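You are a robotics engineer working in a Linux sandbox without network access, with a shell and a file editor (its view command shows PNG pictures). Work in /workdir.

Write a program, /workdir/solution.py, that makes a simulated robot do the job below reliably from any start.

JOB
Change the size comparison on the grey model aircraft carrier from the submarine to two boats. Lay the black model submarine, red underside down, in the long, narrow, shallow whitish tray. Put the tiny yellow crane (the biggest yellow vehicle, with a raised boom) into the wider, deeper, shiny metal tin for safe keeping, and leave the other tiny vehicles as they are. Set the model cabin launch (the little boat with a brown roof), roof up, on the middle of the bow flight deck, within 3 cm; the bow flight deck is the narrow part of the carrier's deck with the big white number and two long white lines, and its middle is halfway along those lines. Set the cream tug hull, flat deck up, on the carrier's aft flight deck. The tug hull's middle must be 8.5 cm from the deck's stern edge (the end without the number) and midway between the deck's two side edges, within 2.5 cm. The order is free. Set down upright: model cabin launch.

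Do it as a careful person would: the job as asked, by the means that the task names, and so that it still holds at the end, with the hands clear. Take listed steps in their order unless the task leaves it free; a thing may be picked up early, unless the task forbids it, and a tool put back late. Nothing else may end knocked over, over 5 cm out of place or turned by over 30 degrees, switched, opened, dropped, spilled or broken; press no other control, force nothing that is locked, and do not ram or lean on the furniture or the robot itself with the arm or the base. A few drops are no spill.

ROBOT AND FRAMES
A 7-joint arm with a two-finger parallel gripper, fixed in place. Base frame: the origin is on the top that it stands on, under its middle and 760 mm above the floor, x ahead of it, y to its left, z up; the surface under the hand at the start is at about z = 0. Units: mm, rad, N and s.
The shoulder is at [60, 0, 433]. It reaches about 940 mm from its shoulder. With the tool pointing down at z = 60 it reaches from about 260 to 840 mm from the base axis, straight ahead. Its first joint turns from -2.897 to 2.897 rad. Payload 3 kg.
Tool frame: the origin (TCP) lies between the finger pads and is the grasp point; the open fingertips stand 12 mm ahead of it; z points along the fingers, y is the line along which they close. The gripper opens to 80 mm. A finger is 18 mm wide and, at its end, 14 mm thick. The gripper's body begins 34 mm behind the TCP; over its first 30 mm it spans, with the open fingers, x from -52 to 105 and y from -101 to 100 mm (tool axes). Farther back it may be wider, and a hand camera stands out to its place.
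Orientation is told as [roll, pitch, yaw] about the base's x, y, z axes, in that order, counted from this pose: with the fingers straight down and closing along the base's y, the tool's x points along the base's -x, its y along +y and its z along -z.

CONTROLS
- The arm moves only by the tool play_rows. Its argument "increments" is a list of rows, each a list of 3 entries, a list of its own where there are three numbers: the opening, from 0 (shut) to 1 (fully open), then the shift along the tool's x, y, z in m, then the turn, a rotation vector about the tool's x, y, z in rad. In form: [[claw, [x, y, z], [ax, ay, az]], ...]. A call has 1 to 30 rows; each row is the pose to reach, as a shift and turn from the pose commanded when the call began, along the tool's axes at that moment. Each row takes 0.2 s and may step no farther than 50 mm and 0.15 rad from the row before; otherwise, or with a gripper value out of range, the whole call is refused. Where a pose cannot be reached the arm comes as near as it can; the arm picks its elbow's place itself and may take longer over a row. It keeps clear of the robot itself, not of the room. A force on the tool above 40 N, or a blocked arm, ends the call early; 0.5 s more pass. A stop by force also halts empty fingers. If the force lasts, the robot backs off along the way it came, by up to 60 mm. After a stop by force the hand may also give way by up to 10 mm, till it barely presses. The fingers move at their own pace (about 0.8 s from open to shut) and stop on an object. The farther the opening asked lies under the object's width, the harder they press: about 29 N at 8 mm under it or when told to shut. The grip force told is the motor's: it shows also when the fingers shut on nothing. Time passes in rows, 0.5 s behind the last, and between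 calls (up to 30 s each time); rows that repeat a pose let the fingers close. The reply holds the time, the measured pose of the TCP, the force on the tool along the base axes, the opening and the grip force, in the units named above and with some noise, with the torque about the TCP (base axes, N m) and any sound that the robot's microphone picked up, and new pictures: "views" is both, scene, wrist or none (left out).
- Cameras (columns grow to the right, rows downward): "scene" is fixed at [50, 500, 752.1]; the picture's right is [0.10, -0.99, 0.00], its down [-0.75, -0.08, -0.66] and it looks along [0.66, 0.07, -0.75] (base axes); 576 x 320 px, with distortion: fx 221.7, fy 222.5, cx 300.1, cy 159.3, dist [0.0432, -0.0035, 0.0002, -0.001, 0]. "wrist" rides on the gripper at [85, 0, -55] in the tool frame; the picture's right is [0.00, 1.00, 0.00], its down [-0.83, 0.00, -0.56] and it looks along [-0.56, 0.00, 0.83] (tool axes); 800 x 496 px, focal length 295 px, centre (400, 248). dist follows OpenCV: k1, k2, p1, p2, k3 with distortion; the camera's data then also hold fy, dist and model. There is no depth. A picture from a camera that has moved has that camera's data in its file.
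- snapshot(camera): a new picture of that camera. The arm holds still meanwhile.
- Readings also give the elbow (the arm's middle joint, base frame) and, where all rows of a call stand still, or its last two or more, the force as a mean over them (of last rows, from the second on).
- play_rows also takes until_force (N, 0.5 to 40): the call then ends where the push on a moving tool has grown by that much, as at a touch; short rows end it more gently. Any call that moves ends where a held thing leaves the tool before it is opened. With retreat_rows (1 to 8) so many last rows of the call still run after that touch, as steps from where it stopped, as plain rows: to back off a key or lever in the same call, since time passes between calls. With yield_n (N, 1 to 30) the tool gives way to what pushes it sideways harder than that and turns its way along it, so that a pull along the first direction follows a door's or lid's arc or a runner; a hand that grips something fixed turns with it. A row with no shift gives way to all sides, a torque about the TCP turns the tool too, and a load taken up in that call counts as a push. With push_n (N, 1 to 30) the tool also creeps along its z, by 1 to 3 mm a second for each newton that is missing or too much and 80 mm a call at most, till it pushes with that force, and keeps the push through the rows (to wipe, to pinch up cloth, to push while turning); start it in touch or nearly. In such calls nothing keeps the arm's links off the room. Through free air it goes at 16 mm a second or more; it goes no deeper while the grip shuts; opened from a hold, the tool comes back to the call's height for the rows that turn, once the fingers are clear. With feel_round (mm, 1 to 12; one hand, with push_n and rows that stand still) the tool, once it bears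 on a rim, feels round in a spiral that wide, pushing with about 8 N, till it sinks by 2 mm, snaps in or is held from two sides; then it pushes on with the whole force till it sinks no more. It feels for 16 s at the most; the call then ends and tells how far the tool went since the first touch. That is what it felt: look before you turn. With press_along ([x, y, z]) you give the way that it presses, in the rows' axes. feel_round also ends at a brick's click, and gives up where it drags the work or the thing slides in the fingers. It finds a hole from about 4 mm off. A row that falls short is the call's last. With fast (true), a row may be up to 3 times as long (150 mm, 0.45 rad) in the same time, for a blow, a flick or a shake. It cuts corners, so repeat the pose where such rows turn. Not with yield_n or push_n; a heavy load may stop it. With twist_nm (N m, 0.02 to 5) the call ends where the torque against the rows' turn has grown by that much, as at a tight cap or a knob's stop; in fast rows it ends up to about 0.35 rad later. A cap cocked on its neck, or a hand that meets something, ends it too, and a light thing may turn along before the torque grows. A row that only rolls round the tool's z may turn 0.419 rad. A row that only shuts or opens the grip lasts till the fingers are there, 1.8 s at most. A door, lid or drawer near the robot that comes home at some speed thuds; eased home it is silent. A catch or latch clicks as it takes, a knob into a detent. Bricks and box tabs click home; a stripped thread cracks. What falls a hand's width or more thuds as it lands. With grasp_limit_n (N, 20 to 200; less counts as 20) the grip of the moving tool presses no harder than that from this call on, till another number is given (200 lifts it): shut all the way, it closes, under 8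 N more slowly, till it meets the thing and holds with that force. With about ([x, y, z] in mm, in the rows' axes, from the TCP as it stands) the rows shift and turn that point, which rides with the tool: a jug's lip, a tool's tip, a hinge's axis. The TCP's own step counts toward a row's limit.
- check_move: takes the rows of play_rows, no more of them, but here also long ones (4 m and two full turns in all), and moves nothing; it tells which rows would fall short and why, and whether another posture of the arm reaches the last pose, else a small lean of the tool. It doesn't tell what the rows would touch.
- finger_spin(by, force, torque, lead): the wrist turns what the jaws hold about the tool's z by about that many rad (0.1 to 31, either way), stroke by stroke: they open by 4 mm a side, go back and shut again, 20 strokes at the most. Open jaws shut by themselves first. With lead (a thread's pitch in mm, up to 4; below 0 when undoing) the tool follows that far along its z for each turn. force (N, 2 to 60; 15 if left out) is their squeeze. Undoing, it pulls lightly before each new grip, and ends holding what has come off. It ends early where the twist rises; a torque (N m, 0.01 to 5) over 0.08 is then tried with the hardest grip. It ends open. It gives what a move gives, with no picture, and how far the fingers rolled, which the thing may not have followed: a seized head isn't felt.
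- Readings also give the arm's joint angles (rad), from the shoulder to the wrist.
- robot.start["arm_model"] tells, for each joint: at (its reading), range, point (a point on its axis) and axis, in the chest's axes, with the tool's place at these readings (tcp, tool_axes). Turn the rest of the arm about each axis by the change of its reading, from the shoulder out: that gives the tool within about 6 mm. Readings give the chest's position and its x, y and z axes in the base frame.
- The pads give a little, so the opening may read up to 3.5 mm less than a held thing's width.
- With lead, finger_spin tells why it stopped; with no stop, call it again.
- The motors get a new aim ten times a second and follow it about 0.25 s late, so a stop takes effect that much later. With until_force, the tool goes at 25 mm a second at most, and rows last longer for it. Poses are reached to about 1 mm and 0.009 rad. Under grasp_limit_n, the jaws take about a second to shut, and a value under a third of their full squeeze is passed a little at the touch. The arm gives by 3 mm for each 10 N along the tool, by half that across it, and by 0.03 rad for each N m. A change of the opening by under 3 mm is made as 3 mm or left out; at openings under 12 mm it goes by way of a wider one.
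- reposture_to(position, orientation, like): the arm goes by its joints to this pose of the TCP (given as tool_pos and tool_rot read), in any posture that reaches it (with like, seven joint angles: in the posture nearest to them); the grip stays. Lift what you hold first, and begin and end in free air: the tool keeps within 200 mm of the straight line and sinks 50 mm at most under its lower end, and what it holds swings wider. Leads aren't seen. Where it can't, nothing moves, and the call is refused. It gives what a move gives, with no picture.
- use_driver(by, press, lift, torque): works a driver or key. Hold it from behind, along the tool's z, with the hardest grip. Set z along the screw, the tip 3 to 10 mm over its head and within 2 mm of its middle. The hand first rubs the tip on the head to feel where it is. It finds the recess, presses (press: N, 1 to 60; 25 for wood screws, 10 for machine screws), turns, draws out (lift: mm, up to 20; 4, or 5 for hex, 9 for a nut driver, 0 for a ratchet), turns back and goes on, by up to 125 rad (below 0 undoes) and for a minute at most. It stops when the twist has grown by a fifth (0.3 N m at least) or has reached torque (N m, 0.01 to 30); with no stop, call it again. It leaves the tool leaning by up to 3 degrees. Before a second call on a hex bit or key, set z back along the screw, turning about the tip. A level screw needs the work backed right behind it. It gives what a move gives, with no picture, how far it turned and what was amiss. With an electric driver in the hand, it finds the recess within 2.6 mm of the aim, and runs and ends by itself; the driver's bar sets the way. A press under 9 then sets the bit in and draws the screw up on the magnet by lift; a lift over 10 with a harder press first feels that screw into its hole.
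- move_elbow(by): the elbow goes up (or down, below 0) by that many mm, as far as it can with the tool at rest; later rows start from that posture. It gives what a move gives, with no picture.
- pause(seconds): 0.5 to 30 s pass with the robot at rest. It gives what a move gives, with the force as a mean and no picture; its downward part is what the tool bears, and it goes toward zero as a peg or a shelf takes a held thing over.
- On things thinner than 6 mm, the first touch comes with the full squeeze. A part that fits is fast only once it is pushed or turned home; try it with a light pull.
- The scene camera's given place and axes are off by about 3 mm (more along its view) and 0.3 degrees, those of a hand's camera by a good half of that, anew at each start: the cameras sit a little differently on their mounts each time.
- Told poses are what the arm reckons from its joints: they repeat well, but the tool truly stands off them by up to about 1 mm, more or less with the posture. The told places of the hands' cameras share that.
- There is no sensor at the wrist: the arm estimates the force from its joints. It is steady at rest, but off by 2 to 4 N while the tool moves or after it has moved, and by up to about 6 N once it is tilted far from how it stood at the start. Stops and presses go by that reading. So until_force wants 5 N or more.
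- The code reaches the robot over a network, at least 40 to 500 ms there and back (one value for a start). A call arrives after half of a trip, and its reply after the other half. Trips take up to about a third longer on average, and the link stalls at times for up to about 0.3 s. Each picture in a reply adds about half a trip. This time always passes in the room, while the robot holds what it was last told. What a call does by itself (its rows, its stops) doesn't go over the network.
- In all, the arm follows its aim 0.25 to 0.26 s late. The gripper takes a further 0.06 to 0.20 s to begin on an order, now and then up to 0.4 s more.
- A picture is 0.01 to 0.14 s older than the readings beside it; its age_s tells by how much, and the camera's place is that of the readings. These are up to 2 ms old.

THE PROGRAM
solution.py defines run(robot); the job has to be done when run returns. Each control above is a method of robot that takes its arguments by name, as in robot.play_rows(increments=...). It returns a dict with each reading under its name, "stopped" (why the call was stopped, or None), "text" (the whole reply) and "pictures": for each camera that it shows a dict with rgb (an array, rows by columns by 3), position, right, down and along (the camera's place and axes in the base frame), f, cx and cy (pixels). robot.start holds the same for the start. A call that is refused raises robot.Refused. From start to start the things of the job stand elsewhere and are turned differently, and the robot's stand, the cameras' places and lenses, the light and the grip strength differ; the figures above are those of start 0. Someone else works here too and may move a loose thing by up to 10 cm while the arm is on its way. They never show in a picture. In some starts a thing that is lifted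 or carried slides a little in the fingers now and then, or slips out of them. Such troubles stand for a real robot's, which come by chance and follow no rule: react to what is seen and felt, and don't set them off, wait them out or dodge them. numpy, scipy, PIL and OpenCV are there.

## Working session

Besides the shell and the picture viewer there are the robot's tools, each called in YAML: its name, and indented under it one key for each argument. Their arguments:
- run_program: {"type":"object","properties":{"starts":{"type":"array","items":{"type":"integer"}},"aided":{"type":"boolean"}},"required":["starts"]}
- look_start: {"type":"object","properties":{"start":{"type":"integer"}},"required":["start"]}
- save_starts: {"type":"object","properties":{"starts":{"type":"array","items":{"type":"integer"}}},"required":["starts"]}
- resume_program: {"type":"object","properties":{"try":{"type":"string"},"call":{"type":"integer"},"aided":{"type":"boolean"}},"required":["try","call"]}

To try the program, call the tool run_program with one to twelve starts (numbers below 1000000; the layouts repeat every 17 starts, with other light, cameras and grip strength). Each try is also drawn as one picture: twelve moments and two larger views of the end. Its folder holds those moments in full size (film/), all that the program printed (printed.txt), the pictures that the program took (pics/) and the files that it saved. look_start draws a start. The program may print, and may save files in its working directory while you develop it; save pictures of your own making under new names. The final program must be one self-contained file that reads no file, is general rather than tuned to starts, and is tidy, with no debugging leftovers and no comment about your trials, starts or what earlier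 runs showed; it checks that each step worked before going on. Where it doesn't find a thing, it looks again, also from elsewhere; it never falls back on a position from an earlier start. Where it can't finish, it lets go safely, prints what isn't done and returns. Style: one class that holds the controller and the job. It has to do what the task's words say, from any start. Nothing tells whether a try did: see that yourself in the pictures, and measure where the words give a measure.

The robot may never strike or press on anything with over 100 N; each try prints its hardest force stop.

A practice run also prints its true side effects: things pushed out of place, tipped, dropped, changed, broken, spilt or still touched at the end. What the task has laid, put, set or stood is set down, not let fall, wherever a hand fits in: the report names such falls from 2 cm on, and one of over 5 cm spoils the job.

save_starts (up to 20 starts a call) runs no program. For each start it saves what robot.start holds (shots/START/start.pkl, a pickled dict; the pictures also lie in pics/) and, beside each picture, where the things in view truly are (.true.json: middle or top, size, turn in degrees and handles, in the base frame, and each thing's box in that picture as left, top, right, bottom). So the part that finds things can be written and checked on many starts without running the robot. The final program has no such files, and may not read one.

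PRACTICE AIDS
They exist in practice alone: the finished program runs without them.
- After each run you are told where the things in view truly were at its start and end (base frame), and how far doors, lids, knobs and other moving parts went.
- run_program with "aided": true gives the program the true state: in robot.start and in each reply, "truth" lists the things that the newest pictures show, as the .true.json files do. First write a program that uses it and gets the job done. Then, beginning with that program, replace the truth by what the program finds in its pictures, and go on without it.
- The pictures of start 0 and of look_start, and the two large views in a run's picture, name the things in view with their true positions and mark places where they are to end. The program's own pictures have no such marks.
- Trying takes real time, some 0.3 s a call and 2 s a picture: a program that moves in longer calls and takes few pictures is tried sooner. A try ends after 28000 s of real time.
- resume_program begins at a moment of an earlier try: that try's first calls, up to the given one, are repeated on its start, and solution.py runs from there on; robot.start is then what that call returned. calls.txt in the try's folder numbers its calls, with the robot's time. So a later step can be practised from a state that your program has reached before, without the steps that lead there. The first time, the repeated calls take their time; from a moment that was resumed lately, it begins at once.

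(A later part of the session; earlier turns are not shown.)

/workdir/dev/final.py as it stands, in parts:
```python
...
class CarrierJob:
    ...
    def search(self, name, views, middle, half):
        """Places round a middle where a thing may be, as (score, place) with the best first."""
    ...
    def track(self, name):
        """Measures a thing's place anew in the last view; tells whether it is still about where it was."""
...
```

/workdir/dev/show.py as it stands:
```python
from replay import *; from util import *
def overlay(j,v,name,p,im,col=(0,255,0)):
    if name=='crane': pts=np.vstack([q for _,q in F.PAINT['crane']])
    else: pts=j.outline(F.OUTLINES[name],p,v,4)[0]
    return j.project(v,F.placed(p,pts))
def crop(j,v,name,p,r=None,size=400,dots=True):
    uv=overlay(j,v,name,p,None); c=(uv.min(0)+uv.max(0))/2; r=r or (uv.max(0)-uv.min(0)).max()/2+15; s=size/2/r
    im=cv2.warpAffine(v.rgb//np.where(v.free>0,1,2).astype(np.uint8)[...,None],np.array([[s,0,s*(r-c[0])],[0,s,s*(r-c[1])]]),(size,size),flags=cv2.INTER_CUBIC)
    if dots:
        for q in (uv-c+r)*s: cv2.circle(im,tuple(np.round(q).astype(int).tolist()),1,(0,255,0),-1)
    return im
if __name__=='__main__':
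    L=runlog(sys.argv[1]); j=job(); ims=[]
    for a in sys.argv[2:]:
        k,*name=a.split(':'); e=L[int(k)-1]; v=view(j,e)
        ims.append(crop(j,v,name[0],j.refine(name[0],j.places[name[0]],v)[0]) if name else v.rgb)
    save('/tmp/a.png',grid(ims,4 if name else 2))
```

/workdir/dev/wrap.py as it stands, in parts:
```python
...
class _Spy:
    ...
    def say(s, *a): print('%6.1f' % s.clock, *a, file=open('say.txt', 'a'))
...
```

run_program:
  starts: [80,81,82,83,84,85,86,87]
  aided: true

```text
start 80: the program ran to its end; ended at 145 s after 74 calls; force stops 0; side effects: none; picture: runs/018_start80/film.png
truly, at the start (base frame, mm): model submarine middle [619.0, 215.0, 99.0], turned -87.0 degrees; weighing tray top [310.0, 150.0, 1.0], turned -90.0 degrees; tiny crash crane middle [623.0, 388.0, 92.0], turned -90.0 degrees; offcut tin middle [387.0, 528.0, 14.0], turned -8.0 degrees; model cabin launch middle [215.0, 434.0, 16.0], turned -90.0 degrees; bow flight deck top [652.0, 580.0, 82.0], turned -90.0 degrees; tug hull middle [366.0, 684.0, 10.0], turned -85.0 degrees; aft flight deck top [638.0, 215.0, 82.0], turned -90.0 degrees; short thin dark sprue rod middle [498.0, 227.0, 4.0], turned -90.0 degrees; dark T-shaped runner middle [521.0, 205.0, 5.0], turned -90.0 degrees; short dark pinned offcut middle [537.0, 225.0, 4.0], turned -90.0 degrees; short light pinned offcut middle [500.0, 200.0, 4.0], turned -90.0 degrees; sprue corner middle [497.0, 262.0, 2.0], turned -90.0 degrees; long light runner with a long branch middle [497.0, 186.0, 5.0], turned -90.0 degrees; very thin light sprue rod middle [514.0, 193.0, 4.0], turned -90.0 degrees; thick dark runner with an end pin middle [531.0, 188.0, 5.0], turned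 -90.0 degrees
truly, at the end (base frame, mm): model submarine middle [301.0, 149.0, 21.0], turned -90.0 degrees; weighing tray top [310.0, 150.0, 1.0], turned -90.0 degrees; offcut tin middle [387.0, 528.0, 14.0], turned -8.0 degrees; model cabin launch middle [215.0, 434.0, 16.0], turned -90.0 degrees; bow flight deck top [652.0, 580.0, 82.0], turned -90.0 degrees; tug hull middle [366.0, 684.0, 10.0], turned -85.0 degrees; aft flight deck top [638.0, 215.0, 82.0], turned -90.0 degrees; weighing tray middle [310.0, 150.0, 7.0], turned -90.0 degrees; tiny jet middle [190.0, 222.0, 4.0], turned -90.0 degrees; spare runner middle [190.0, 220.0, 2.0], turned -90.0 degrees; booklet cover middle [464.0, 130.0, 3.0], turned to -0.0 degrees (shut 0.0, open 180.0); instruction booklet middle [464.0, 130.0, 1.0], turned -91.0 degrees; cork sanding block middle [190.0, 50.0, 12.0], turned -82.0 degrees; stubby thick light offcut middle [490.0, 162.0, 5.0], turned -90.0 degrees; thin dark sprue rod middle [492.0, 185.0, 4.0], turned -90.0 degrees; long light runner with a long branch middle [497.0, 186.0, 5.0], turned -90.0 degrees
truly, parts that move: dial turns from 0 (shut) to 355 (open) degrees: 0 at the start, 0 to 0 on the way, 0 at the end; booklet cover turns from 0 (shut) to 180 (open) degrees: -0 at the start, -0 to -0 on the way, -0 at the end
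submarine: it slipped out of the fingers

start 81: the program ran to its end; ended at 410 s after 147 calls; force stops 0; side effects: none; picture: runs/018_start81/film.png
truly, at the start (base frame, mm): model submarine middle [555.0, -321.0, 99.0], turned -132.0 degrees; weighing tray top [328.0, -99.0, 1.0], turned 49.0 degrees; tiny crash crane middle [680.0, -201.0, 92.0], turned -135.0 degrees; offcut tin middle [486.0, 96.0, 14.0], turned -31.0 degrees; model cabin launch middle [482.0, -81.0, 16.0], turned -135.0 degrees; bow flight deck top [836.0, -86.0, 82.0], turned -135.0 degrees; tug hull middle [730.0, 159.0, 10.0], turned -130.0 degrees; aft flight deck top [568.0, -334.0, 82.0], turned -135.0 degrees; weighing tray middle [328.0, -99.0, 7.0], turned 49.0 degrees; tiny folded-wing radar plane middle [607.0, -107.0, 12.0], turned -135.0 degrees; tiny narrow delta jet middle [624.0, -78.0, 9.0], turned -135.0 degrees; sprue corner middle [502.0, -201.0, 2.0], turned -135.0 degrees; tiny wide-winged bomber middle [649.0, -125.0, 28.0], turned -135.0 degrees; aircraft sprue middle [658.0, -83.0, 18.0], turned -135.0 degrees; tiny short-winged fighter middle [652.0, -53.0, 8.0], turned -135.0 degrees; dark runner with a middle pin middle [624.0, -135.0, 5.0], turned -135.0 degrees
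truly, at the end (base frame, mm): model submarine middle [329.0, -98.0, 13.0], turned -112.0 degrees; weighing tray top [328.0, -99.0, 1.0], turned 49.0 degrees; tiny crash crane middle [680.0, -201.0, 92.0], turned -135.0 degrees; offcut tin middle [486.0, 96.0, 14.0], turned -31.0 degrees; model cabin launch middle [482.0, -81.0, 16.0], turned -135.0 degrees; bow flight deck top [836.0, -86.0, 82.0], turned -135.0 degrees; tug hull middle [730.0, 159.0, 10.0], turned -130.0 degrees; aft flight deck top [568.0, -334.0, 82.0], turned -135.0 degrees; sprue stub middle [749.0, -139.0, 88.0], turned -135.0 degrees; tiny fire truck middle [741.0, -144.0, 89.0], turned -135.0 degrees; sprue stub middle [723.0, -154.0, 84.0], turned -135.0 degrees; tiny tow tractor middle [719.0, -161.0, 87.0], turned -135.0 degrees; tiny tow tractor middle [727.0, -177.0, 87.0], turned -135.0 degrees; history plaque middle [768.0, -46.0, 26.0], turned -135.0 degrees; tiny mid-size delta jet middle [710.0, -61.0, 26.0], turned -135.0 degrees; tiny swept-wing attack jet middle [688.0, -82.0, 26.0], turned -136.0 degrees
truly, parts that move: kitchen scale tare button slides from 0 (shut) to 2 (open) mm: -0 at the start, -0 to -0 on the way, -0 at the end; booklet cover turns from 0 (shut) to 180 (open) degrees: -0 at the start, -0 to -0 on the way, -0 at the end; vice jaw slides from 0 (shut) to 40 (open) mm: 0 at the start, 0 to 0 on the way, 0 at the end; turntable platter turns from 0 (shut) to 360 (open) degrees: -0 at the start, -0 to -0 on the way, -0 at the end
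submarine: it slipped out of the fingers
submarine: the fingers did not get hold of it
submarine: it does not show where it was
submarine: the fingers did not get hold of it
submarine: it does not show where it was
submarine: the fingers did not get hold of it
submarine: the submarine is nowhere to be seen

start 82: the program ran to its end; ended at 218 s after 92 calls; force stops 0; side effects: none; picture: runs/018_start82/film.png
truly, at the start (base frame, mm): model submarine middle [619.0, 215.0, 99.0], turned -87.0 degrees; weighing tray top [301.0, 212.0, 1.0], turned 61.0 degrees; tiny crash crane middle [623.0, 388.0, 92.0], turned -90.0 degrees; offcut tin middle [248.0, 403.0, 14.0], turned 11.0 degrees; model cabin launch middle [441.0, 495.0, 16.0], turned -90.0 degrees; bow flight deck top [652.0, 580.0, 82.0], turned -90.0 degrees; tug hull middle [447.0, 625.0, 10.0], turned -85.0 degrees; aft flight deck top [638.0, 215.0, 82.0], turned -90.0 degrees; frigate hull middle [180.0, 640.0, 9.0], turned -93.0 degrees; destroyer hull middle [250.0, 650.0, 9.0], turned -78.0 degrees; tiny jet middle [190.0, 222.0, 4.0], turned -90.0 degrees; spare runner middle [190.0, 220.0, 2.0], turned -90.0 degrees
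truly, at the end (base frame, mm): model submarine middle [410.0, 85.0, 10.0], turned -165.0 degrees; weighing tray top [300.0, 213.0, 1.0], turned 61.0 degrees; tiny crash crane middle [623.0, 388.0, 92.0], turned -90.0 degrees; offcut tin middle [248.0, 403.0, 14.0], turned 11.0 degrees; model cabin launch middle [441.0, 495.0, 16.0], turned -90.0 degrees; bow flight deck top [652.0, 580.0, 82.0], turned -90.0 degrees; tug hull middle [447.0, 625.0, 10.0], turned -85.0 degrees; aft flight deck top [638.0, 215.0, 82.0], turned -90.0 degrees; dusting brush middle [165.0, -120.0, 16.0], turned -87.0 degrees; microfibre cloth middle [253.0, -293.0, 3.0], its own corners [[160.0, -195.0, 3.0], [154.0, -380.0, 3.0], [340.0, -387.0, 3.0], [346.0, -201.0, 3.0]], 100% lying open; cork sanding block middle [190.0, 50.0, 12.0], turned -82.0 degrees; dial middle [520.0, -210.0, 48.0], turned to 0.0 degrees (shut 0.0, open 355.0); kitchen timer middle [520.0, -210.0, 17.0], turned -90.0 degrees; masking tape middle [500.0, -350.0, 13.0], turned -90.0 degrees; spare runner middle [190.0, 220.0, 2.0], turned -90.0 degrees; weighing tray middle [300.0, 213.0, 7.0], turned 61.0 degrees
truly, parts that move: dial turns from 0 (shut) to 355 (open) degrees: 0 at the start, 0 to 0 on the way, 0 at the end; booklet cover turns from 0 (shut) to 180 (open) degrees: -0 at the start, -0 to -0 on the way, -0 at the end
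submarine: it slipped out of the fingers
submarine: it does not show where it was
submarine: the submarine is nowhere to be seen

start 83: the program ran to its end; ended at 179 s after 79 calls; force stops 0; side effects: none; picture: runs/018_start83/film.png
truly, at the start (base frame, mm): model submarine middle [619.0, 215.0, 99.0], turned -87.0 degrees; weighing tray top [272.0, 226.0, 1.0], turned 94.0 degrees; tiny crash crane middle [623.0, 388.0, 92.0], turned -90.0 degrees; offcut tin middle [306.0, 446.0, 14.0], turned 174.0 degrees; model cabin launch middle [215.0, 326.0, 16.0], turned -90.0 degrees; bow flight deck top [652.0, 580.0, 82.0], turned -90.0 degrees; tug hull middle [377.0, 697.0, 10.0], turned -85.0 degrees; aft flight deck top [638.0, 215.0, 82.0], turned -90.0 degrees; tiny narrow delta jet middle [497.0, 436.0, 9.0], turned -90.0 degrees; tiny folded-wing radar plane middle [505.0, 403.0, 12.0], turned -90.0 degrees; weighing tray middle [272.0, 226.0, 7.0], turned 94.0 degrees; tiny short-winged fighter middle [498.0, 474.0, 8.0], turned -90.0 degrees; aircraft sprue middle [524.0, 456.0, 18.0], turned -90.0 degrees; tiny wide delta jet middle [500.0, 510.0, 8.0], turned -90.0 degrees; destroyer hull middle [250.0, 650.0, 9.0], turned -78.0 degrees; dark runner with a side branch middle [512.0, 455.0, 2.0], turned -90.0 degrees
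truly, at the end (base frame, mm): model submarine middle [299.0, 228.0, 21.0], turned -85.0 degrees; weighing tray top [296.0, 226.0, 1.0], turned 95.0 degrees; offcut tin middle [306.0, 446.0, 14.0], turned 174.0 degrees; model cabin launch middle [215.0, 326.0, 16.0], turned -90.0 degrees; bow flight deck top [652.0, 580.0, 82.0], turned -90.0 degrees; aft flight deck top [638.0, 215.0, 82.0], turned -90.0 degrees; weighing tray middle [296.0, 226.0, 7.0], turned 95.0 degrees; tiny jet middle [187.0, 223.0, 4.0], turned -89.0 degrees; spare runner middle [187.0, 220.0, 2.0], turned -89.0 degrees; sprue corner middle [497.0, 262.0, 2.0], turned -90.0 degrees; short thin dark sprue rod middle [498.0, 227.0, 4.0], turned -90.0 degrees; tiny tow tractor middle [497.0, 334.0, 3.0], turned -90.0 degrees; thin dark sprue rod middle [492.0, 185.0, 4.0], turned -90.0 degrees; sprue stub middle [501.0, 324.0, 2.0], turned -90.0 degrees; short light pinned offcut middle [500.0, 200.0, 4.0], turned -90.0 degrees; long light runner with a long branch middle [497.0, 186.0, 5.0], turned -90.0 degrees
truly, parts that move: dial turns from 0 (shut) to 355 (open) degrees: 0 at the start, 0 to 0 on the way, 0 at the end; booklet cover turns from 0 (shut) to 180 (open) degrees: -0 at the start, -0 to -0 on the way, -0 at the end
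submarine: it slipped out of the fingers

start 84: the program ran to its end; ended at 114 s after 54 calls; force stops 0; side effects: none; picture: runs/018_start84/film.png
truly, at the start (base frame, mm): model submarine middle [619.0, 265.0, 99.0], turned -87.0 degrees; weighing tray top [306.0, 257.0, 1.0], turned -81.0 degrees; tiny crash crane middle [623.0, 438.0, 92.0], turned -90.0 degrees; offcut tin middle [364.0, 475.0, 14.0], turned -169.0 degrees; model cabin launch middle [373.0, 262.0, 16.0], turned -90.0 degrees; bow flight deck top [652.0, 630.0, 82.0], turned -90.0 degrees; tug hull middle [373.0, 752.0, 10.0], turned -85.0 degrees; aft flight deck top [638.0, 265.0, 82.0], turned -90.0 degrees; long light runner with a long branch middle [497.0, 236.0, 5.0], turned -90.0 degrees; short light pinned offcut middle [500.0, 250.0, 4.0], turned -90.0 degrees; dark T-shaped runner middle [521.0, 255.0, 5.0], turned -90.0 degrees; long light runner with a short branch middle [508.0, 230.0, 5.0], turned -90.0 degrees; thin dark sprue rod middle [492.0, 235.0, 4.0], turned -90.0 degrees; thick dark runner with an end pin middle [531.0, 238.0, 5.0], turned -90.0 degrees; stubby thick light offcut middle [490.0, 212.0, 5.0], turned -90.0 degrees; thin dark sprue rod middle [497.0, 214.0, 4.0], turned -87.0 degrees
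truly, at the end (base frame, mm): model submarine middle [284.0, 253.0, 21.0], turned -89.0 degrees; weighing tray top [290.0, 257.0, 1.0], turned -81.0 degrees; offcut tin middle [364.0, 475.0, 14.0], turned -169.0 degrees; model cabin launch middle [373.0, 262.0, 16.0], turned -90.0 degrees; bow flight deck top [652.0, 630.0, 82.0], turned -90.0 degrees; aft flight deck top [638.0, 265.0, 82.0], turned -90.0 degrees; weighing tray middle [290.0, 257.0, 7.0], turned -81.0 degrees; tiny jet middle [190.0, 272.0, 4.0], turned -90.0 degrees; spare runner middle [190.0, 270.0, 2.0], turned -90.0 degrees; short thin dark sprue rod middle [498.0, 277.0, 4.0], turned -90.0 degrees; sprue corner middle [497.0, 312.0, 2.0], turned -90.0 degrees; booklet cover middle [464.0, 180.0, 3.0], turned to -0.0 degrees (shut 0.0, open 180.0); thin dark sprue rod middle [492.0, 235.0, 4.0], turned -90.0 degrees; instruction booklet middle [464.0, 180.0, 1.0], turned -91.0 degrees; long light runner with a long branch middle [497.0, 236.0, 5.0], turned -90.0 degrees; short light pinned offcut middle [500.0, 250.0, 4.0], turned -90.0 degrees
truly, parts that move: dial turns from 0 (shut) to 355 (open) degrees: 0 at the start, 0 to 0 on the way, 0 at the end; booklet cover turns from 0 (shut) to 180 (open) degrees: -0 at the start, -0 to -0 on the way, -0 at the end
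submarine: it slipped out of the fingers

start 85: the program ran to its end; ended at 168 s after 87 calls; force stops 0; side effects: none; picture: runs/018_start85/film.png
truly, at the start (base frame, mm): model submarine middle [619.0, 215.0, 99.0], turned -87.0 degrees; weighing tray top [324.0, 156.0, 1.0], turned -86.0 degrees; tiny crash crane middle [623.0, 388.0, 92.0], turned -90.0 degrees; offcut tin middle [394.0, 483.0, 14.0], turned -64.0 degrees; model cabin launch middle [249.0, 443.0, 16.0], turned -90.0 degrees; bow flight deck top [652.0, 580.0, 82.0], turned -90.0 degrees; tug hull middle [362.0, 682.0, 10.0], turned -85.0 degrees; aft flight deck top [638.0, 215.0, 82.0], turned -90.0 degrees; tiny folded-wing radar plane middle [505.0, 403.0, 12.0], turned -90.0 degrees; weighing tray middle [324.0, 156.0, 7.0], turned -86.0 degrees; sprue corner middle [497.0, 263.0, 2.0], turned -90.0 degrees; tiny narrow delta jet middle [497.0, 436.0, 9.0], turned -90.0 degrees; tiny jet middle [190.0, 222.0, 4.0], turned -90.0 degrees; spare runner middle [190.0, 220.0, 2.0], turned -90.0 degrees; tiny wide-winged bomber middle [548.0, 420.0, 28.0], turned -90.0 degrees; short light pinned offcut middle [500.0, 200.0, 4.0], turned -90.0 degrees
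truly, at the end (base frame, mm): model submarine middle [296.0, 155.0, 21.0], turned -86.0 degrees; weighing tray top [300.0, 155.0, 1.0], turned -86.0 degrees; offcut tin middle [394.0, 483.0, 14.0], turned -64.0 degrees; model cabin launch middle [249.0, 443.0, 16.0], turned -90.0 degrees; bow flight deck top [652.0, 580.0, 82.0], turned -90.0 degrees; tug hull middle [362.0, 682.0, 10.0], turned -85.0 degrees; aft flight deck top [638.0, 215.0, 82.0], turned -90.0 degrees; weighing tray middle [300.0, 155.0, 7.0], turned -86.0 degrees; tiny jet middle [190.0, 222.0, 4.0], turned -90.0 degrees; spare runner middle [190.0, 220.0, 2.0], turned -90.0 degrees; booklet cover middle [464.0, 130.0, 3.0], turned to -0.0 degrees (shut 0.0, open 180.0); instruction booklet middle [464.0, 130.0, 1.0], turned -91.0 degrees; cork sanding block middle [190.0, 50.0, 12.0], turned -82.0 degrees; stubby thick light offcut middle [490.0, 162.0, 5.0], turned -90.0 degrees; thin dark sprue rod middle [492.0, 185.0, 4.0], turned -90.0 degrees; long light runner with a long branch middle [497.0, 186.0, 5.0], turned -90.0 degrees
truly, parts that move: dial turns from 0 (shut) to 355 (open) degrees: 0 at the start, 0 to 0 on the way, 0 at the end; booklet cover turns from 0 (shut) to 180 (open) degrees: -0 at the start, -0 to -0 on the way, -0 at the end
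submarine: it slipped out of the fingers

start 86: the program ran to its end; ended at 238 s after 101 calls; force stops 0; side effects: none; picture: runs/018_start86/film.png
truly, at the start (base frame, mm): model submarine middle [619.0, 165.0, 99.0], turned -87.0 degrees; weighing tray top [320.0, 162.0, 1.0], turned 87.0 degrees; tiny crash crane middle [623.0, 338.0, 92.0], turned -90.0 degrees; offcut tin middle [389.0, 455.0, 14.0], turned -88.0 degrees; model cabin launch middle [238.0, 159.0, 16.0], turned -90.0 degrees; bow flight deck top [652.0, 530.0, 82.0], turned -90.0 degrees; tug hull middle [355.0, 587.0, 10.0], turned -85.0 degrees; aft flight deck top [638.0, 165.0, 82.0], turned -90.0 degrees; destroyer hull middle [250.0, 600.0, 9.0], turned -78.0 degrees; frigate hull middle [180.0, 590.0, 9.0], turned -93.0 degrees; tiny narrow delta jet middle [497.0, 386.0, 9.0], turned -90.0 degrees; tiny short-winged fighter middle [498.0, 424.0, 8.0], turned -90.0 degrees; tiny wide delta jet middle [500.0, 460.0, 8.0], turned -90.0 degrees; tiny folded-wing radar plane middle [505.0, 353.0, 12.0], turned -90.0 degrees; tiny jet middle [190.0, 172.0, 4.0], turned -90.0 degrees; spare runner middle [190.0, 170.0, 2.0], turned -90.0 degrees
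truly, at the end (base frame, mm): model submarine middle [359.0, 147.0, 12.0], turned -93.0 degrees; weighing tray top [357.0, 158.0, 1.0], turned 89.0 degrees; offcut tin middle [389.0, 455.0, 14.0], turned -88.0 degrees; model cabin launch middle [238.0, 159.0, 16.0], turned -90.0 degrees; bow flight deck top [652.0, 530.0, 82.0], turned -90.0 degrees; tug hull middle [355.0, 587.0, 10.0], turned -85.0 degrees; aft flight deck top [638.0, 165.0, 82.0], turned -90.0 degrees; dial middle [520.0, -260.0, 48.0], turned to 0.0 degrees (shut 0.0, open 355.0); kitchen timer middle [520.0, -260.0, 17.0], turned -90.0 degrees; masking tape middle [500.0, -400.0, 13.0], turned -90.0 degrees; microfibre cloth middle [253.0, -343.0, 3.0], its own corners [[160.0, -245.0, 3.0], [154.0, -430.0, 3.0], [340.0, -437.0, 3.0], [346.0, -251.0, 3.0]], 100% lying open; booklet cover middle [464.0, 80.0, 3.0], turned to -0.0 degrees (shut 0.0, open 180.0); instruction booklet middle [464.0, 80.0, 1.0], turned -91.0 degrees; long light runner with a short branch middle [508.0, 130.0, 5.0], turned -90.0 degrees; long light runner with a long branch middle [497.0, 136.0, 5.0], turned -90.0 degrees
truly, parts that move: dial turns from 0 (shut) to 355 (open) degrees: 0 at the start, 0 to 0 on the way, 0 at the end; booklet cover turns from 0 (shut) to 180 (open) degrees: -0 at the start, -0 to -0 on the way, -0 at the end; kitchen scale tare button slides from 0 (shut) to 2 (open) mm: -0 at the start, -0 to -0 on the way, -0 at the end
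submarine: it slipped out of the fingers
submarine: it slipped out of the fingers
submarine: the fingertips did not meet its back
submarine: the submarine is nowhere to be seen

start 87: the program ran to its end; ended at 100 s after 42 calls; force stops 0; side effects: none; picture: runs/018_start87/film.png
truly, at the start (base frame, mm): model submarine middle [619.0, 265.0, 99.0], turned -87.0 degrees; weighing tray top [290.0, 229.0, 1.0], turned 105.0 degrees; tiny crash crane middle [623.0, 438.0, 92.0], turned -90.0 degrees; offcut tin middle [350.0, 530.0, 14.0], turned 0.0 degrees; model cabin launch middle [418.0, 354.0, 16.0], turned -90.0 degrees; bow flight deck top [652.0, 630.0, 82.0], turned -90.0 degrees; tug hull middle [372.0, 746.0, 10.0], turned -85.0 degrees; aft flight deck top [638.0, 265.0, 82.0], turned -90.0 degrees; booklet cover middle [464.0, 180.0, 3.0], turned to -0.0 degrees (shut 0.0, open 180.0); instruction booklet middle [464.0, 180.0, 1.0], turned -91.0 degrees; plain light sprue rod middle [529.0, 190.0, 4.0], turned -90.0 degrees; light runner with three pins middle [518.0, 205.0, 5.0], turned -90.0 degrees; stubby thick light offcut middle [490.0, 212.0, 5.0], turned -90.0 degrees; thin dark sprue rod middle [497.0, 214.0, 4.0], turned -87.0 degrees; long light runner with a short branch middle [508.0, 230.0, 5.0], turned -90.0 degrees; thin dark sprue rod middle [492.0, 235.0, 4.0], turned -90.0 degrees
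truly, at the end (base frame, mm): model submarine middle [292.0, 241.0, 21.0], turned -67.0 degrees; weighing tray top [290.0, 229.0, 1.0], turned 105.0 degrees; tiny crash crane middle [623.0, 438.0, 92.0], turned -90.0 degrees; offcut tin middle [350.0, 530.0, 14.0], turned 0.0 degrees; model cabin launch middle [418.0, 354.0, 16.0], turned -90.0 degrees; bow flight deck top [652.0, 630.0, 82.0], turned -90.0 degrees; tug hull middle [372.0, 746.0, 10.0], turned -85.0 degrees; aft flight deck top [638.0, 265.0, 82.0], turned -90.0 degrees; weighing tray middle [290.0, 229.0, 7.0], turned 105.0 degrees; tiny jet middle [190.0, 272.0, 4.0], turned -90.0 degrees; spare runner middle [190.0, 270.0, 2.0], turned -90.0 degrees; cork sanding block middle [190.0, 100.0, 12.0], turned -82.0 degrees; booklet cover middle [464.0, 180.0, 3.0], turned to -0.0 degrees (shut 0.0, open 180.0); instruction booklet middle [464.0, 180.0, 1.0], turned -91.0 degrees; thin dark sprue rod middle [492.0, 235.0, 4.0], turned -90.0 degrees; stubby thick light offcut middle [490.0, 212.0, 5.0], turned -90.0 degrees
truly, parts that move: booklet cover turns from 0 (shut) to 180 (open) degrees: -0 at the start, -0 to -0 on the way, -0 at the end; dial turns from 0 (shut) to 355 (open) degrees: 0 at the start, 0 to 0 on the way, 0 at the end
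submarine: it slipped out of the fingers
```

```bash
cd /workdir/dev; cat > s2.sh <<'E'
#!/bin/sh
for d in "$@"; do echo "== $d"; sed -n '/TRUTH DROP/,$p' /workdir/runs/$d/say.txt | grep -v 'STOP.*force on the tool changed\|TRUTH moved\|track.*True\|search.*tray\|search.*carrier' | sed 's/array(//g; s/ cpu.*//; s/  */ /g' | cut -c1-130 | head -${N:-28}; done
E
chmod +x s2.sh; N=40 ./s2.sh 018_start81 018_start82 018_start86; N=12 ./s2.sh 018_start80 018_start83 018_start84 018_start85 018_start87
```

```text
== 018_start81
 67.4 TRUTH DROP [-8. 21. 0.] 20
 73.8 LET_GO RuntimeError('it slipped out of the fingers') None
 78.5 search#12 submarine 1 0.29 [ 297.37 -108.01 4. 4. ] err [-21.1 25.6 17. ] 161° tilt 130 rival ['0.17', '0.09']
 83.5 search#13 submarine 1 0.19 [ 344.8 -116.05 4. 0.74] err [-10.8 -21.4 17. ] -25° tilt 130 rival ['0.12', '0.11']
 90.1 search#14 submarine 1 0.19 [ 607.53 -368.39 82. 0.8 ] err [-146.4 -359.5 95. ] -22° tilt 130 rival ['0.12', '0.08']
 90.1 search#14 submarine 4 0.77 [ 554.01 -323.42 82. 0.84] err [-124.7 -293.1 95. ] -19° tilt 130 rival ['0.49', '0.44']
 107.9 search#15 submarine 1 0.03 [ 662.33 -309.05 82. 1.11] err [ -70.8 -388.1 95. ] -4° tilt 130 rival ['0.01', '0.00']
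 115.8 search#16 submarine 1 0.41 [756.62 399.28 0. 4.01] err [ 621.3 -210.2 13. ] 161° tilt 130 rival ['0.11']
 115.8 roll -72
 115.8 TRUTH now [ 3. -0. 13.] 19 z [-13.0, 40.0] tilt 130
 123.1 TRUTH perch 0.0
 123.1 plan submarine bench 110 ([18. , 0. , 4.5, 34. , 6. ]), 3, -10, [483.7, 381.5, 0. , 3.9]))
 140.9 LET_GO RuntimeError('the fingers did not get hold of it') None
 151.0 search#21 submarine 1 0.40 [760.96 396.11 0. 4.12] err [ 619.9 -215.4 13. ] 167° tilt 130 rival ['0.37', '0.12']
 151.0 roll -72
 151.0 TRUTH now [ 3. 1. 13.] 19 z [-13.0, 40.0] tilt 130
 157.8 TRUTH perch 0.0
 157.8 plan submarine bench 110 ([ 6. , 0. , 4.5, 34. , 0. ]), 3, -18, [483.7, 381.5, 0. , 3.9]))
 171.4 track#25 submarine False 0.30 d 1.4 err [ 611. -214.4 13. ] 167° tilt 130
 171.4 LET_GO RuntimeError('it does not show where it was') None
 181.9 search#26 submarine 1 0.40 [756.25 389.02 0. 0.97] err [ 611.6 -213.7 13. ] -12° tilt 130 rival ['0.10']
 181.9 roll 75
 181.9 TRUTH now [ 2. 1. 13.] 19 z [-13.0, 40.0] tilt 130
 189.0 TRUTH perch 0.0
 189.0 plan submarine bench 110 ([-16. , 0. , 4.5, 34. , 6. ]), 0, -10, [483.7, 381.5, 0. , 0.7]))
 195.2 track#28 submarine False 0.31 d 1.7 err [ 610.1 -213. 13. ] -12° tilt 130
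 198.5 track#29 submarine False 0.31 d 4.2 err [ 607.6 -212.6 13. ] -12° tilt 130
 201.5 track#30 submarine False 0.24 d 1.5 err [ 613. -214.2 13. ] -13° tilt 130
 206.2 LET_GO RuntimeError('the fingers did not get hold of it') None
 216.0 search#31 submarine 1 0.40 [760.51 383.53 0. 0.98] err [ 608.1 -219.7 13. ] -11° tilt 130 rival ['0.40', '0.11']
 221.2 search#32 submarine 1 0.39 [755.14 396.81 0. 0.96] err [ 618.4 -209.8 13. ] -12° tilt 130 rival ['0.11', '0.00']
 231.1 search#33 submarine 1 0.25 [ 602.89 -362.73 82. 0.88] err [-142.9 -353.1 95. ] -17° tilt 130 rival ['0.12', '0.10']
 237.8 search#34 submarine 1 0.10 [ 760.58 -197.62 82. 2.57] err [ 69.3 -437.5 95. ] 79° tilt 130 rival ['0.07', '0.06']
 237.8 search#34 submarine 4 0.77 [ 554.01 -323.42 82. 0.84] err [-124.7 -293.1 95. ] -19° tilt 130 rival ['0.49', '0.44']
 257.6 search#35 submarine 1 0.09 [ 469.86 -237.07 0. 4.19] err [ -76.2 -182.7 13. ] 172° tilt 130 rival ['0.05', '0.02']
 265.6 search#36 submarine 1 0.41 [769.63 417.36 0. 4.1 ] err [ 642.9 -215.5 13. ] 166° tilt 130 rival ['0.40']
 265.6 roll 78
 265.6 TRUTH now [ 2. 0. 13.] 19 z [-13.0, 40.0] tilt 130
 272.4 TRUTH perch 0.0
 272.4 plan submarine bench 110 ([18. , 0. , 4.5, 34. , 6. ]), 3, -18, [483.7, 381.5, 0. , 3.9]))
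== 018_start82
 63.4 TRUTH DROP [-18. -29. 0.] -16
 69.5 LET_GO RuntimeError('it slipped out of the fingers') None
 73.9 search#12 submarine 1 0.29 [357.29 164.31 0. 1.09] err [-1.5 5.7 9. ] 0° tilt 103 rival ['0.15', '0.14']
 77.7 search#13 submarine 1 0.48 [356.46 164.62 0. 7.37] err [-1.6 6.5 9. ] 0° tilt 103 rival ['0.15']
 77.7 roll 119
 77.7 TRUTH now [-12. -77. 9.] 1 z [-9.0, 26.0] tilt 103
 82.3 TRUTH perch 0.0
 82.3 plan submarine bench 110 ([ 6. , 0. , 4.5, 34. , 0. ]), 0, 0, [407.7, 93.3, 0. , 0.3]))
 86.4 track#15 submarine False 0.32 d 2.1 err [0.5 6.8 9. ] 0° tilt 103
 86.4 LET_GO RuntimeError('it does not show where it was') None
 89.0 search#16 submarine 1 0.48 [356.71 164.28 0. 7.37] err [-1.8 6.2 9. ] 0° tilt 103 rival ['0.09']
 89.0 roll 119
 89.0 TRUTH now [-12. -78. 9.] 1 z [-9.0, 26.0] tilt 103
 93.0 TRUTH perch 0.0
 93.0 plan submarine bench 110 ([ 6. , 0. , 4.5, 34. , 0. ]), 0, 0, [407.7, 93.3, 0. , 0.3]))
 100.1 track#19 submarine False 0.21 d 0.4 err [-0.3 7.1 9. ] 0° tilt 103
 102.8 track#20 submarine False 0.03 d 0.5 err [-0.3 7.1 9. ] 0° tilt 103
 114.6 release [412.4 94.1 18.5 -0. -0. 0.3] w 17.3 F [2.0, 1.1, 6.6]
 123.1 search#21 submarine 1 0.21 [408.26 97.89 0. 3.38] err [ 1.7 12.9 5. ] 178° tilt 104 rival ['0.13', '0.11']
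 128.1 search#22 submarine 1 0.31 [440.71 158.13 0. 1.55] err [48.6 62.7 5. ] 73° tilt 104 rival ['0.25', '0.14']
 131.5 search#23 submarine 1 0.33 [441.64 157.41 0. 1.55] err [49.3 61.7 5. ] 73° tilt 104 rival ['0.27', '0.16']
 140.5 search#24 submarine 1 0.23 [417.16 102.35 0. 0.36] err [11.4 14.9 5. ] 5° tilt 104 rival ['0.09', '0.03']
 140.5 search#24 submarine 4 0.82 [621.14 213.78 82. 1.62] err [237.3 69.7 87. ] 77° tilt 104 rival ['0.45', '0.39']
 158.1 search#25 submarine 1 0.37 [445.27 162.69 0. 1.55] err [54.2 65.9 5. ] 74° tilt 104 rival ['0.08', '0.06']
 162.6 search#26 submarine 1 0.32 [442.33 158.05 0. 1.55] err [50.1 62.2 5. ] 73° tilt 104 rival ['0.29', '0.17']
 168.4 search#27 submarine 1 0.26 [ 542.05 -282.45 0. 5.07] err [ 32.4 -389.1 5. ] -84° tilt 104 rival ['0.19', '0.12']
 192.6 search#32 submarine 5 0.71 [407.24 90.99 0. 0.27] err [-1.1 6.5 5. ] 0° tilt 104 rival ['0.32', '0.28']
 206.5 search#33 submarine 1 0.34 [401.03 96.06 0. 6.54] err [-5.8 13. 5. ] 0° tilt 104 rival ['0.30', '0.14']
 211.9 search#34 submarine 1 0.25 [ 541.28 -284.01 0. 5.08] err [ 31.3 -390.4 5. ] -83° tilt 104 rival ['0.15', '0.05']
 217.5 search#35 submarine 1 0.15 [ 244.21 -200.61 0. -0.06] err [-234.1 -233. 5. ] -18° tilt 104 rival ['0.09', '0.08']
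 217.5 TRUTH now [ -58. -157. 10.] -46 z [-5.0, 26.0] tilt 104
 217.5 LET_GO LookupError('the submarine is nowhere to be seen') None
 217.5 TRUTH RESULT False
== 018_start86
 84.1 TRUTH DROP [ 5. -23. 0.] 20
 90.1 LET_GO RuntimeError('it slipped out of the fingers') None
 94.5 search#17 submarine 1 0.42 [327.84 150.75 4. 1.52] err [ 0.2 -7.8 11. ] 0° tilt 110 rival ['0.31', '0.16']
 94.5 roll -119
 94.5 TRUTH now [-11. -0. 12.] 0 z [-7.0, 30.0] tilt 110
 94.5 ROLL_UPRIGHT
 115.5 search#18 submarine 1 0.39 [343.01 148.01 4. 1.51] err [-0.4 -8.1 11. ] 0° tilt 110 rival ['0.29', '0.17']
 120.1 search#19 submarine 1 0.43 [342.42 147.63 4. 1.51] err [-0.8 -7.5 11. ] 0° tilt 110 rival ['0.33', '0.19']
 120.1 roll -119
 120.1 TRUTH now [-13. -16. 12.] -2 z [-7.0, 30.0] tilt 110
 123.9 ROLL_UPRIGHT
 144.1 search#21 submarine 1 0.40 [367.02 144.32 0. 1.52] err [-2.3 -8.1 7. ] 0° tilt 110 rival ['0.13', '0.13']
 148.9 search#22 submarine 1 0.41 [366.67 144.49 0. 7.81] err [-2.1 -7.8 7. ] 0° tilt 110 rival ['0.41', '0.14']
 148.9 roll -119
 148.9 TRUTH now [-13. -29. 12.] -2 z [-7.0, 30.0] tilt 110
 152.2 ROLL_UPRIGHT
 160.3 LET_GO RuntimeError('the fingertips did not meet its back') None
 164.7 search#24 submarine 1 0.41 [426.77 194.84 0. -0.02] err [ 51.3 -65.2 7. ] -88° tilt 110 rival ['0.33', '0.12']
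 168.2 search#25 submarine 1 0.36 [432.3 195.75 0. -0.02] err [ 52.5 -70.6 7. ] -88° tilt 110 rival ['0.12', '0.11']
 174.3 search#26 submarine 1 0.36 [367.07 147.02 4. 1.52] err [ 0.4 -8.1 11. ] 0° tilt 110 rival ['0.35', '0.26']
 179.4 search#27 submarine 1 0.03 [629.69 90.91 82. 3.64] err [ -41.8 -273.3 89. ] 121° tilt 110 rival ['0.02', '0.02']
 179.4 search#27 submarine 4 0.78 [620.04 165.64 82. 1.61] err [ 32.3 -259.7 89. ] 5° tilt 110 rival ['0.35', '0.26']
 196.5 search#28 submarine 1 0.09 [669.53 138.88 82. 1.64] err [ 8.1 -310.5 89. ] 7° tilt 110 rival ['0.04', '0.02']
 203.4 search#29 submarine 1 0.20 [ 251.97 -249.56 0. -0.07] err [-401.6 86.1 7. ] -91° tilt 110 rival ['0.14', '0.00']
 225.0 search#34 submarine 5 0.25 [ 546.48 -321.43 0. 4.99] err [-458. -211.7 7. ] -160° tilt 110 rival ['0.21', '0.21']
 237.7 search#35 submarine 1 0.23 [ 543.57 -332.8 0. 5.06] err [-469.5 -209.4 7. ] -157° tilt 110 rival ['0.21', '0.13']
 237.7 TRUTH now [-12. -2. 12.] -2 z [-7.0, 30.0] tilt 110
 237.7 LET_GO LookupError('the submarine is nowhere to be seen') None
 237.7 TRUTH RESULT False
== 018_start80
 59.0 TRUTH DROP [ -9. -38. 0.] -14
 65.3 LET_GO RuntimeError('it slipped out of the fingers') None
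 69.6 search#12 submarine 1 0.62 [375.51 131.63 0. 1.45] err [-0. 5.5 6. ] 0° tilt 50 rival ['0.09', '0.00']
 73.3 search#13 submarine 1 0.62 [374.84 131.85 0. 1.45] err [0.1 6.2 6. ] 0° tilt 50 rival ['0.14', '0.08']
 73.3 roll 66
 73.3 TRUTH now [-18. -70. 15.] -7 z [-6.0, 35.0] tilt 50
 77.2 TRUTH perch 0.0
 77.2 plan submarine tray 55 ([ 6. , 0. , 4.5, 34. , 0. ]), 0, 0, [310. , 149.2, 4. , 1.6]))
 97.8 release [310.2 155.1 20.5 0. -0. 1.6] w 17.4 F [0.5, 1.1, 1.0]
 106.1 search#19 submarine 1 0.69 [310.92 148.85 4. 1.57] err [-0.2 6.1 6. ] 0° tilt 50 rival ['0.58']
 106.1 roll 66
 106.1 TRUTH now [-0. -7. 19.] 0 z [-2.0, 39.0] tilt 50
== 018_start83
 71.9 TRUTH DROP [-6. 32. 0.] -6
 79.2 LET_GO RuntimeError('it slipped out of the fingers') None
 84.0 search#12 submarine 1 0.58 [223.37 218.16 0. 1.6 ] err [ 1.1 -3.4 4. ] 0° tilt 26 rival ['0.14', '0.06']
 88.1 search#13 submarine 1 0.62 [223.62 218.12 0. 1.6 ] err [ 1.1 -3.6 4. ] 0° tilt 26 rival ['0.38', '0.13']
 88.1 roll -36
 88.1 TRUTH now [-6. 52. 16.] -3 z [-4.0, 37.0] tilt 26
 92.7 TRUTH perch 0.0
 92.7 plan submarine tray 55 None
 92.7 plan submarine bench 110 None
 92.7 plan submarine tray 250 None
 92.7 plan submarine bench 250 None
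 92.7 MAKE_ROOM
== 018_start84
 62.3 TRUTH DROP [ 7. 26. 0.] -14
 68.5 LET_GO RuntimeError('it slipped out of the fingers') None
 72.6 search#12 submarine 1 0.60 [301.91 252.23 4. 1.59] err [-0.7 3.1 4. ] 0° tilt 27 rival ['0.41', '0.13']
 72.6 roll 45
 72.6 TRUTH now [-3. 2. 20.] -9 z [0.0, 41.0] tilt 27
 72.6 ROLL_UPRIGHT
 90.7 search#13 submarine 1 0.59 [292.61 252.37 4. 1.59] err [-0.6 2.4 4. ] 0° tilt 21 rival ['0.26']
 90.7 roll 39
 90.7 TRUTH now [-2. 12. 21.] -8 z [0.0, 41.0] tilt 21
 94.3 ROLL_UPRIGHT
 111.0 search#15 submarine 1 0.66 [282.71 252.86 4. 1.59] err [-0.1 1.3 2. ] 0° tilt 10 rival ['0.00', '0.00']
 111.0 roll 9
== 018_start85
 61.3 TRUTH DROP [ 23. -29. 0.] 17
 67.3 LET_GO RuntimeError('it slipped out of the fingers') None
 71.6 search#12 submarine 1 0.57 [364.27 183.59 0. 1.72] err [-1. 2.9 4. ] 0° tilt 22 rival ['0.12', '0.05']
 75.0 search#13 submarine 1 0.51 [363.8 183.43 0. 1.73] err [-1.1 3.4 4. ] 0° tilt 22 rival ['0.15']
 75.0 roll 33
 75.0 TRUTH now [ 25. -45. 17.] 5 z [-4.0, 37.0] tilt 22
 78.6 TRUTH perch 0.0
 78.6 plan submarine tray 55 None
 78.6 plan submarine bench 110 None
 78.6 plan submarine tray 250 None
 78.6 plan submarine bench 250 None
 78.6 MAKE_ROOM
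== 018_start87
 67.1 TRUTH DROP [ 21. -19. 0.] -11
 73.5 LET_GO RuntimeError('it slipped out of the fingers') None
 78.2 search#12 submarine 1 0.55 [284.74 234.93 4. 1.99] err [-2.4 -5.2 6. ] 0° tilt 46 rival ['0.29', '0.14']
 78.2 roll -54
 78.2 TRUTH now [10. 9. 19.] 9 z [-2.0, 40.0] tilt 46
 78.2 ROLL_UPRIGHT
 99.5 search#13 submarine 1 0.75 [292.41 239.89 4. 1.97] err [-1.2 0.1 0. ] 0° tilt 2 rival ['0.19', '0.00']
 99.5 roll 3
 99.5 TRUTH now [12. -5. 21.] 8 z [4.0, 39.0] tilt 2
 99.5 TRUTH RESULT True
```

```bash
cd /workdir/dev; cat z.py; python z.py submarine 018_start86:17 018_start86:19 018_start86:22 018_start82:13 018_start82:21 018_start82:33 018_start81:12 018_start81:13
```

```text
# z.py name RUN:k ... zoom on the true place
from show import *
name=sys.argv[1]; ims=[]
for a in sys.argv[2:]:
    r,k=a.split(':'); L=runlog(r); j=job(); e=L[int(k)-1]; v=view(j,e); t=true_place(e['truth'],name)
    ims.append(crop(j,v,name,t,size=320,dots=False))
save('/tmp/a.png',grid(ims,5))
```

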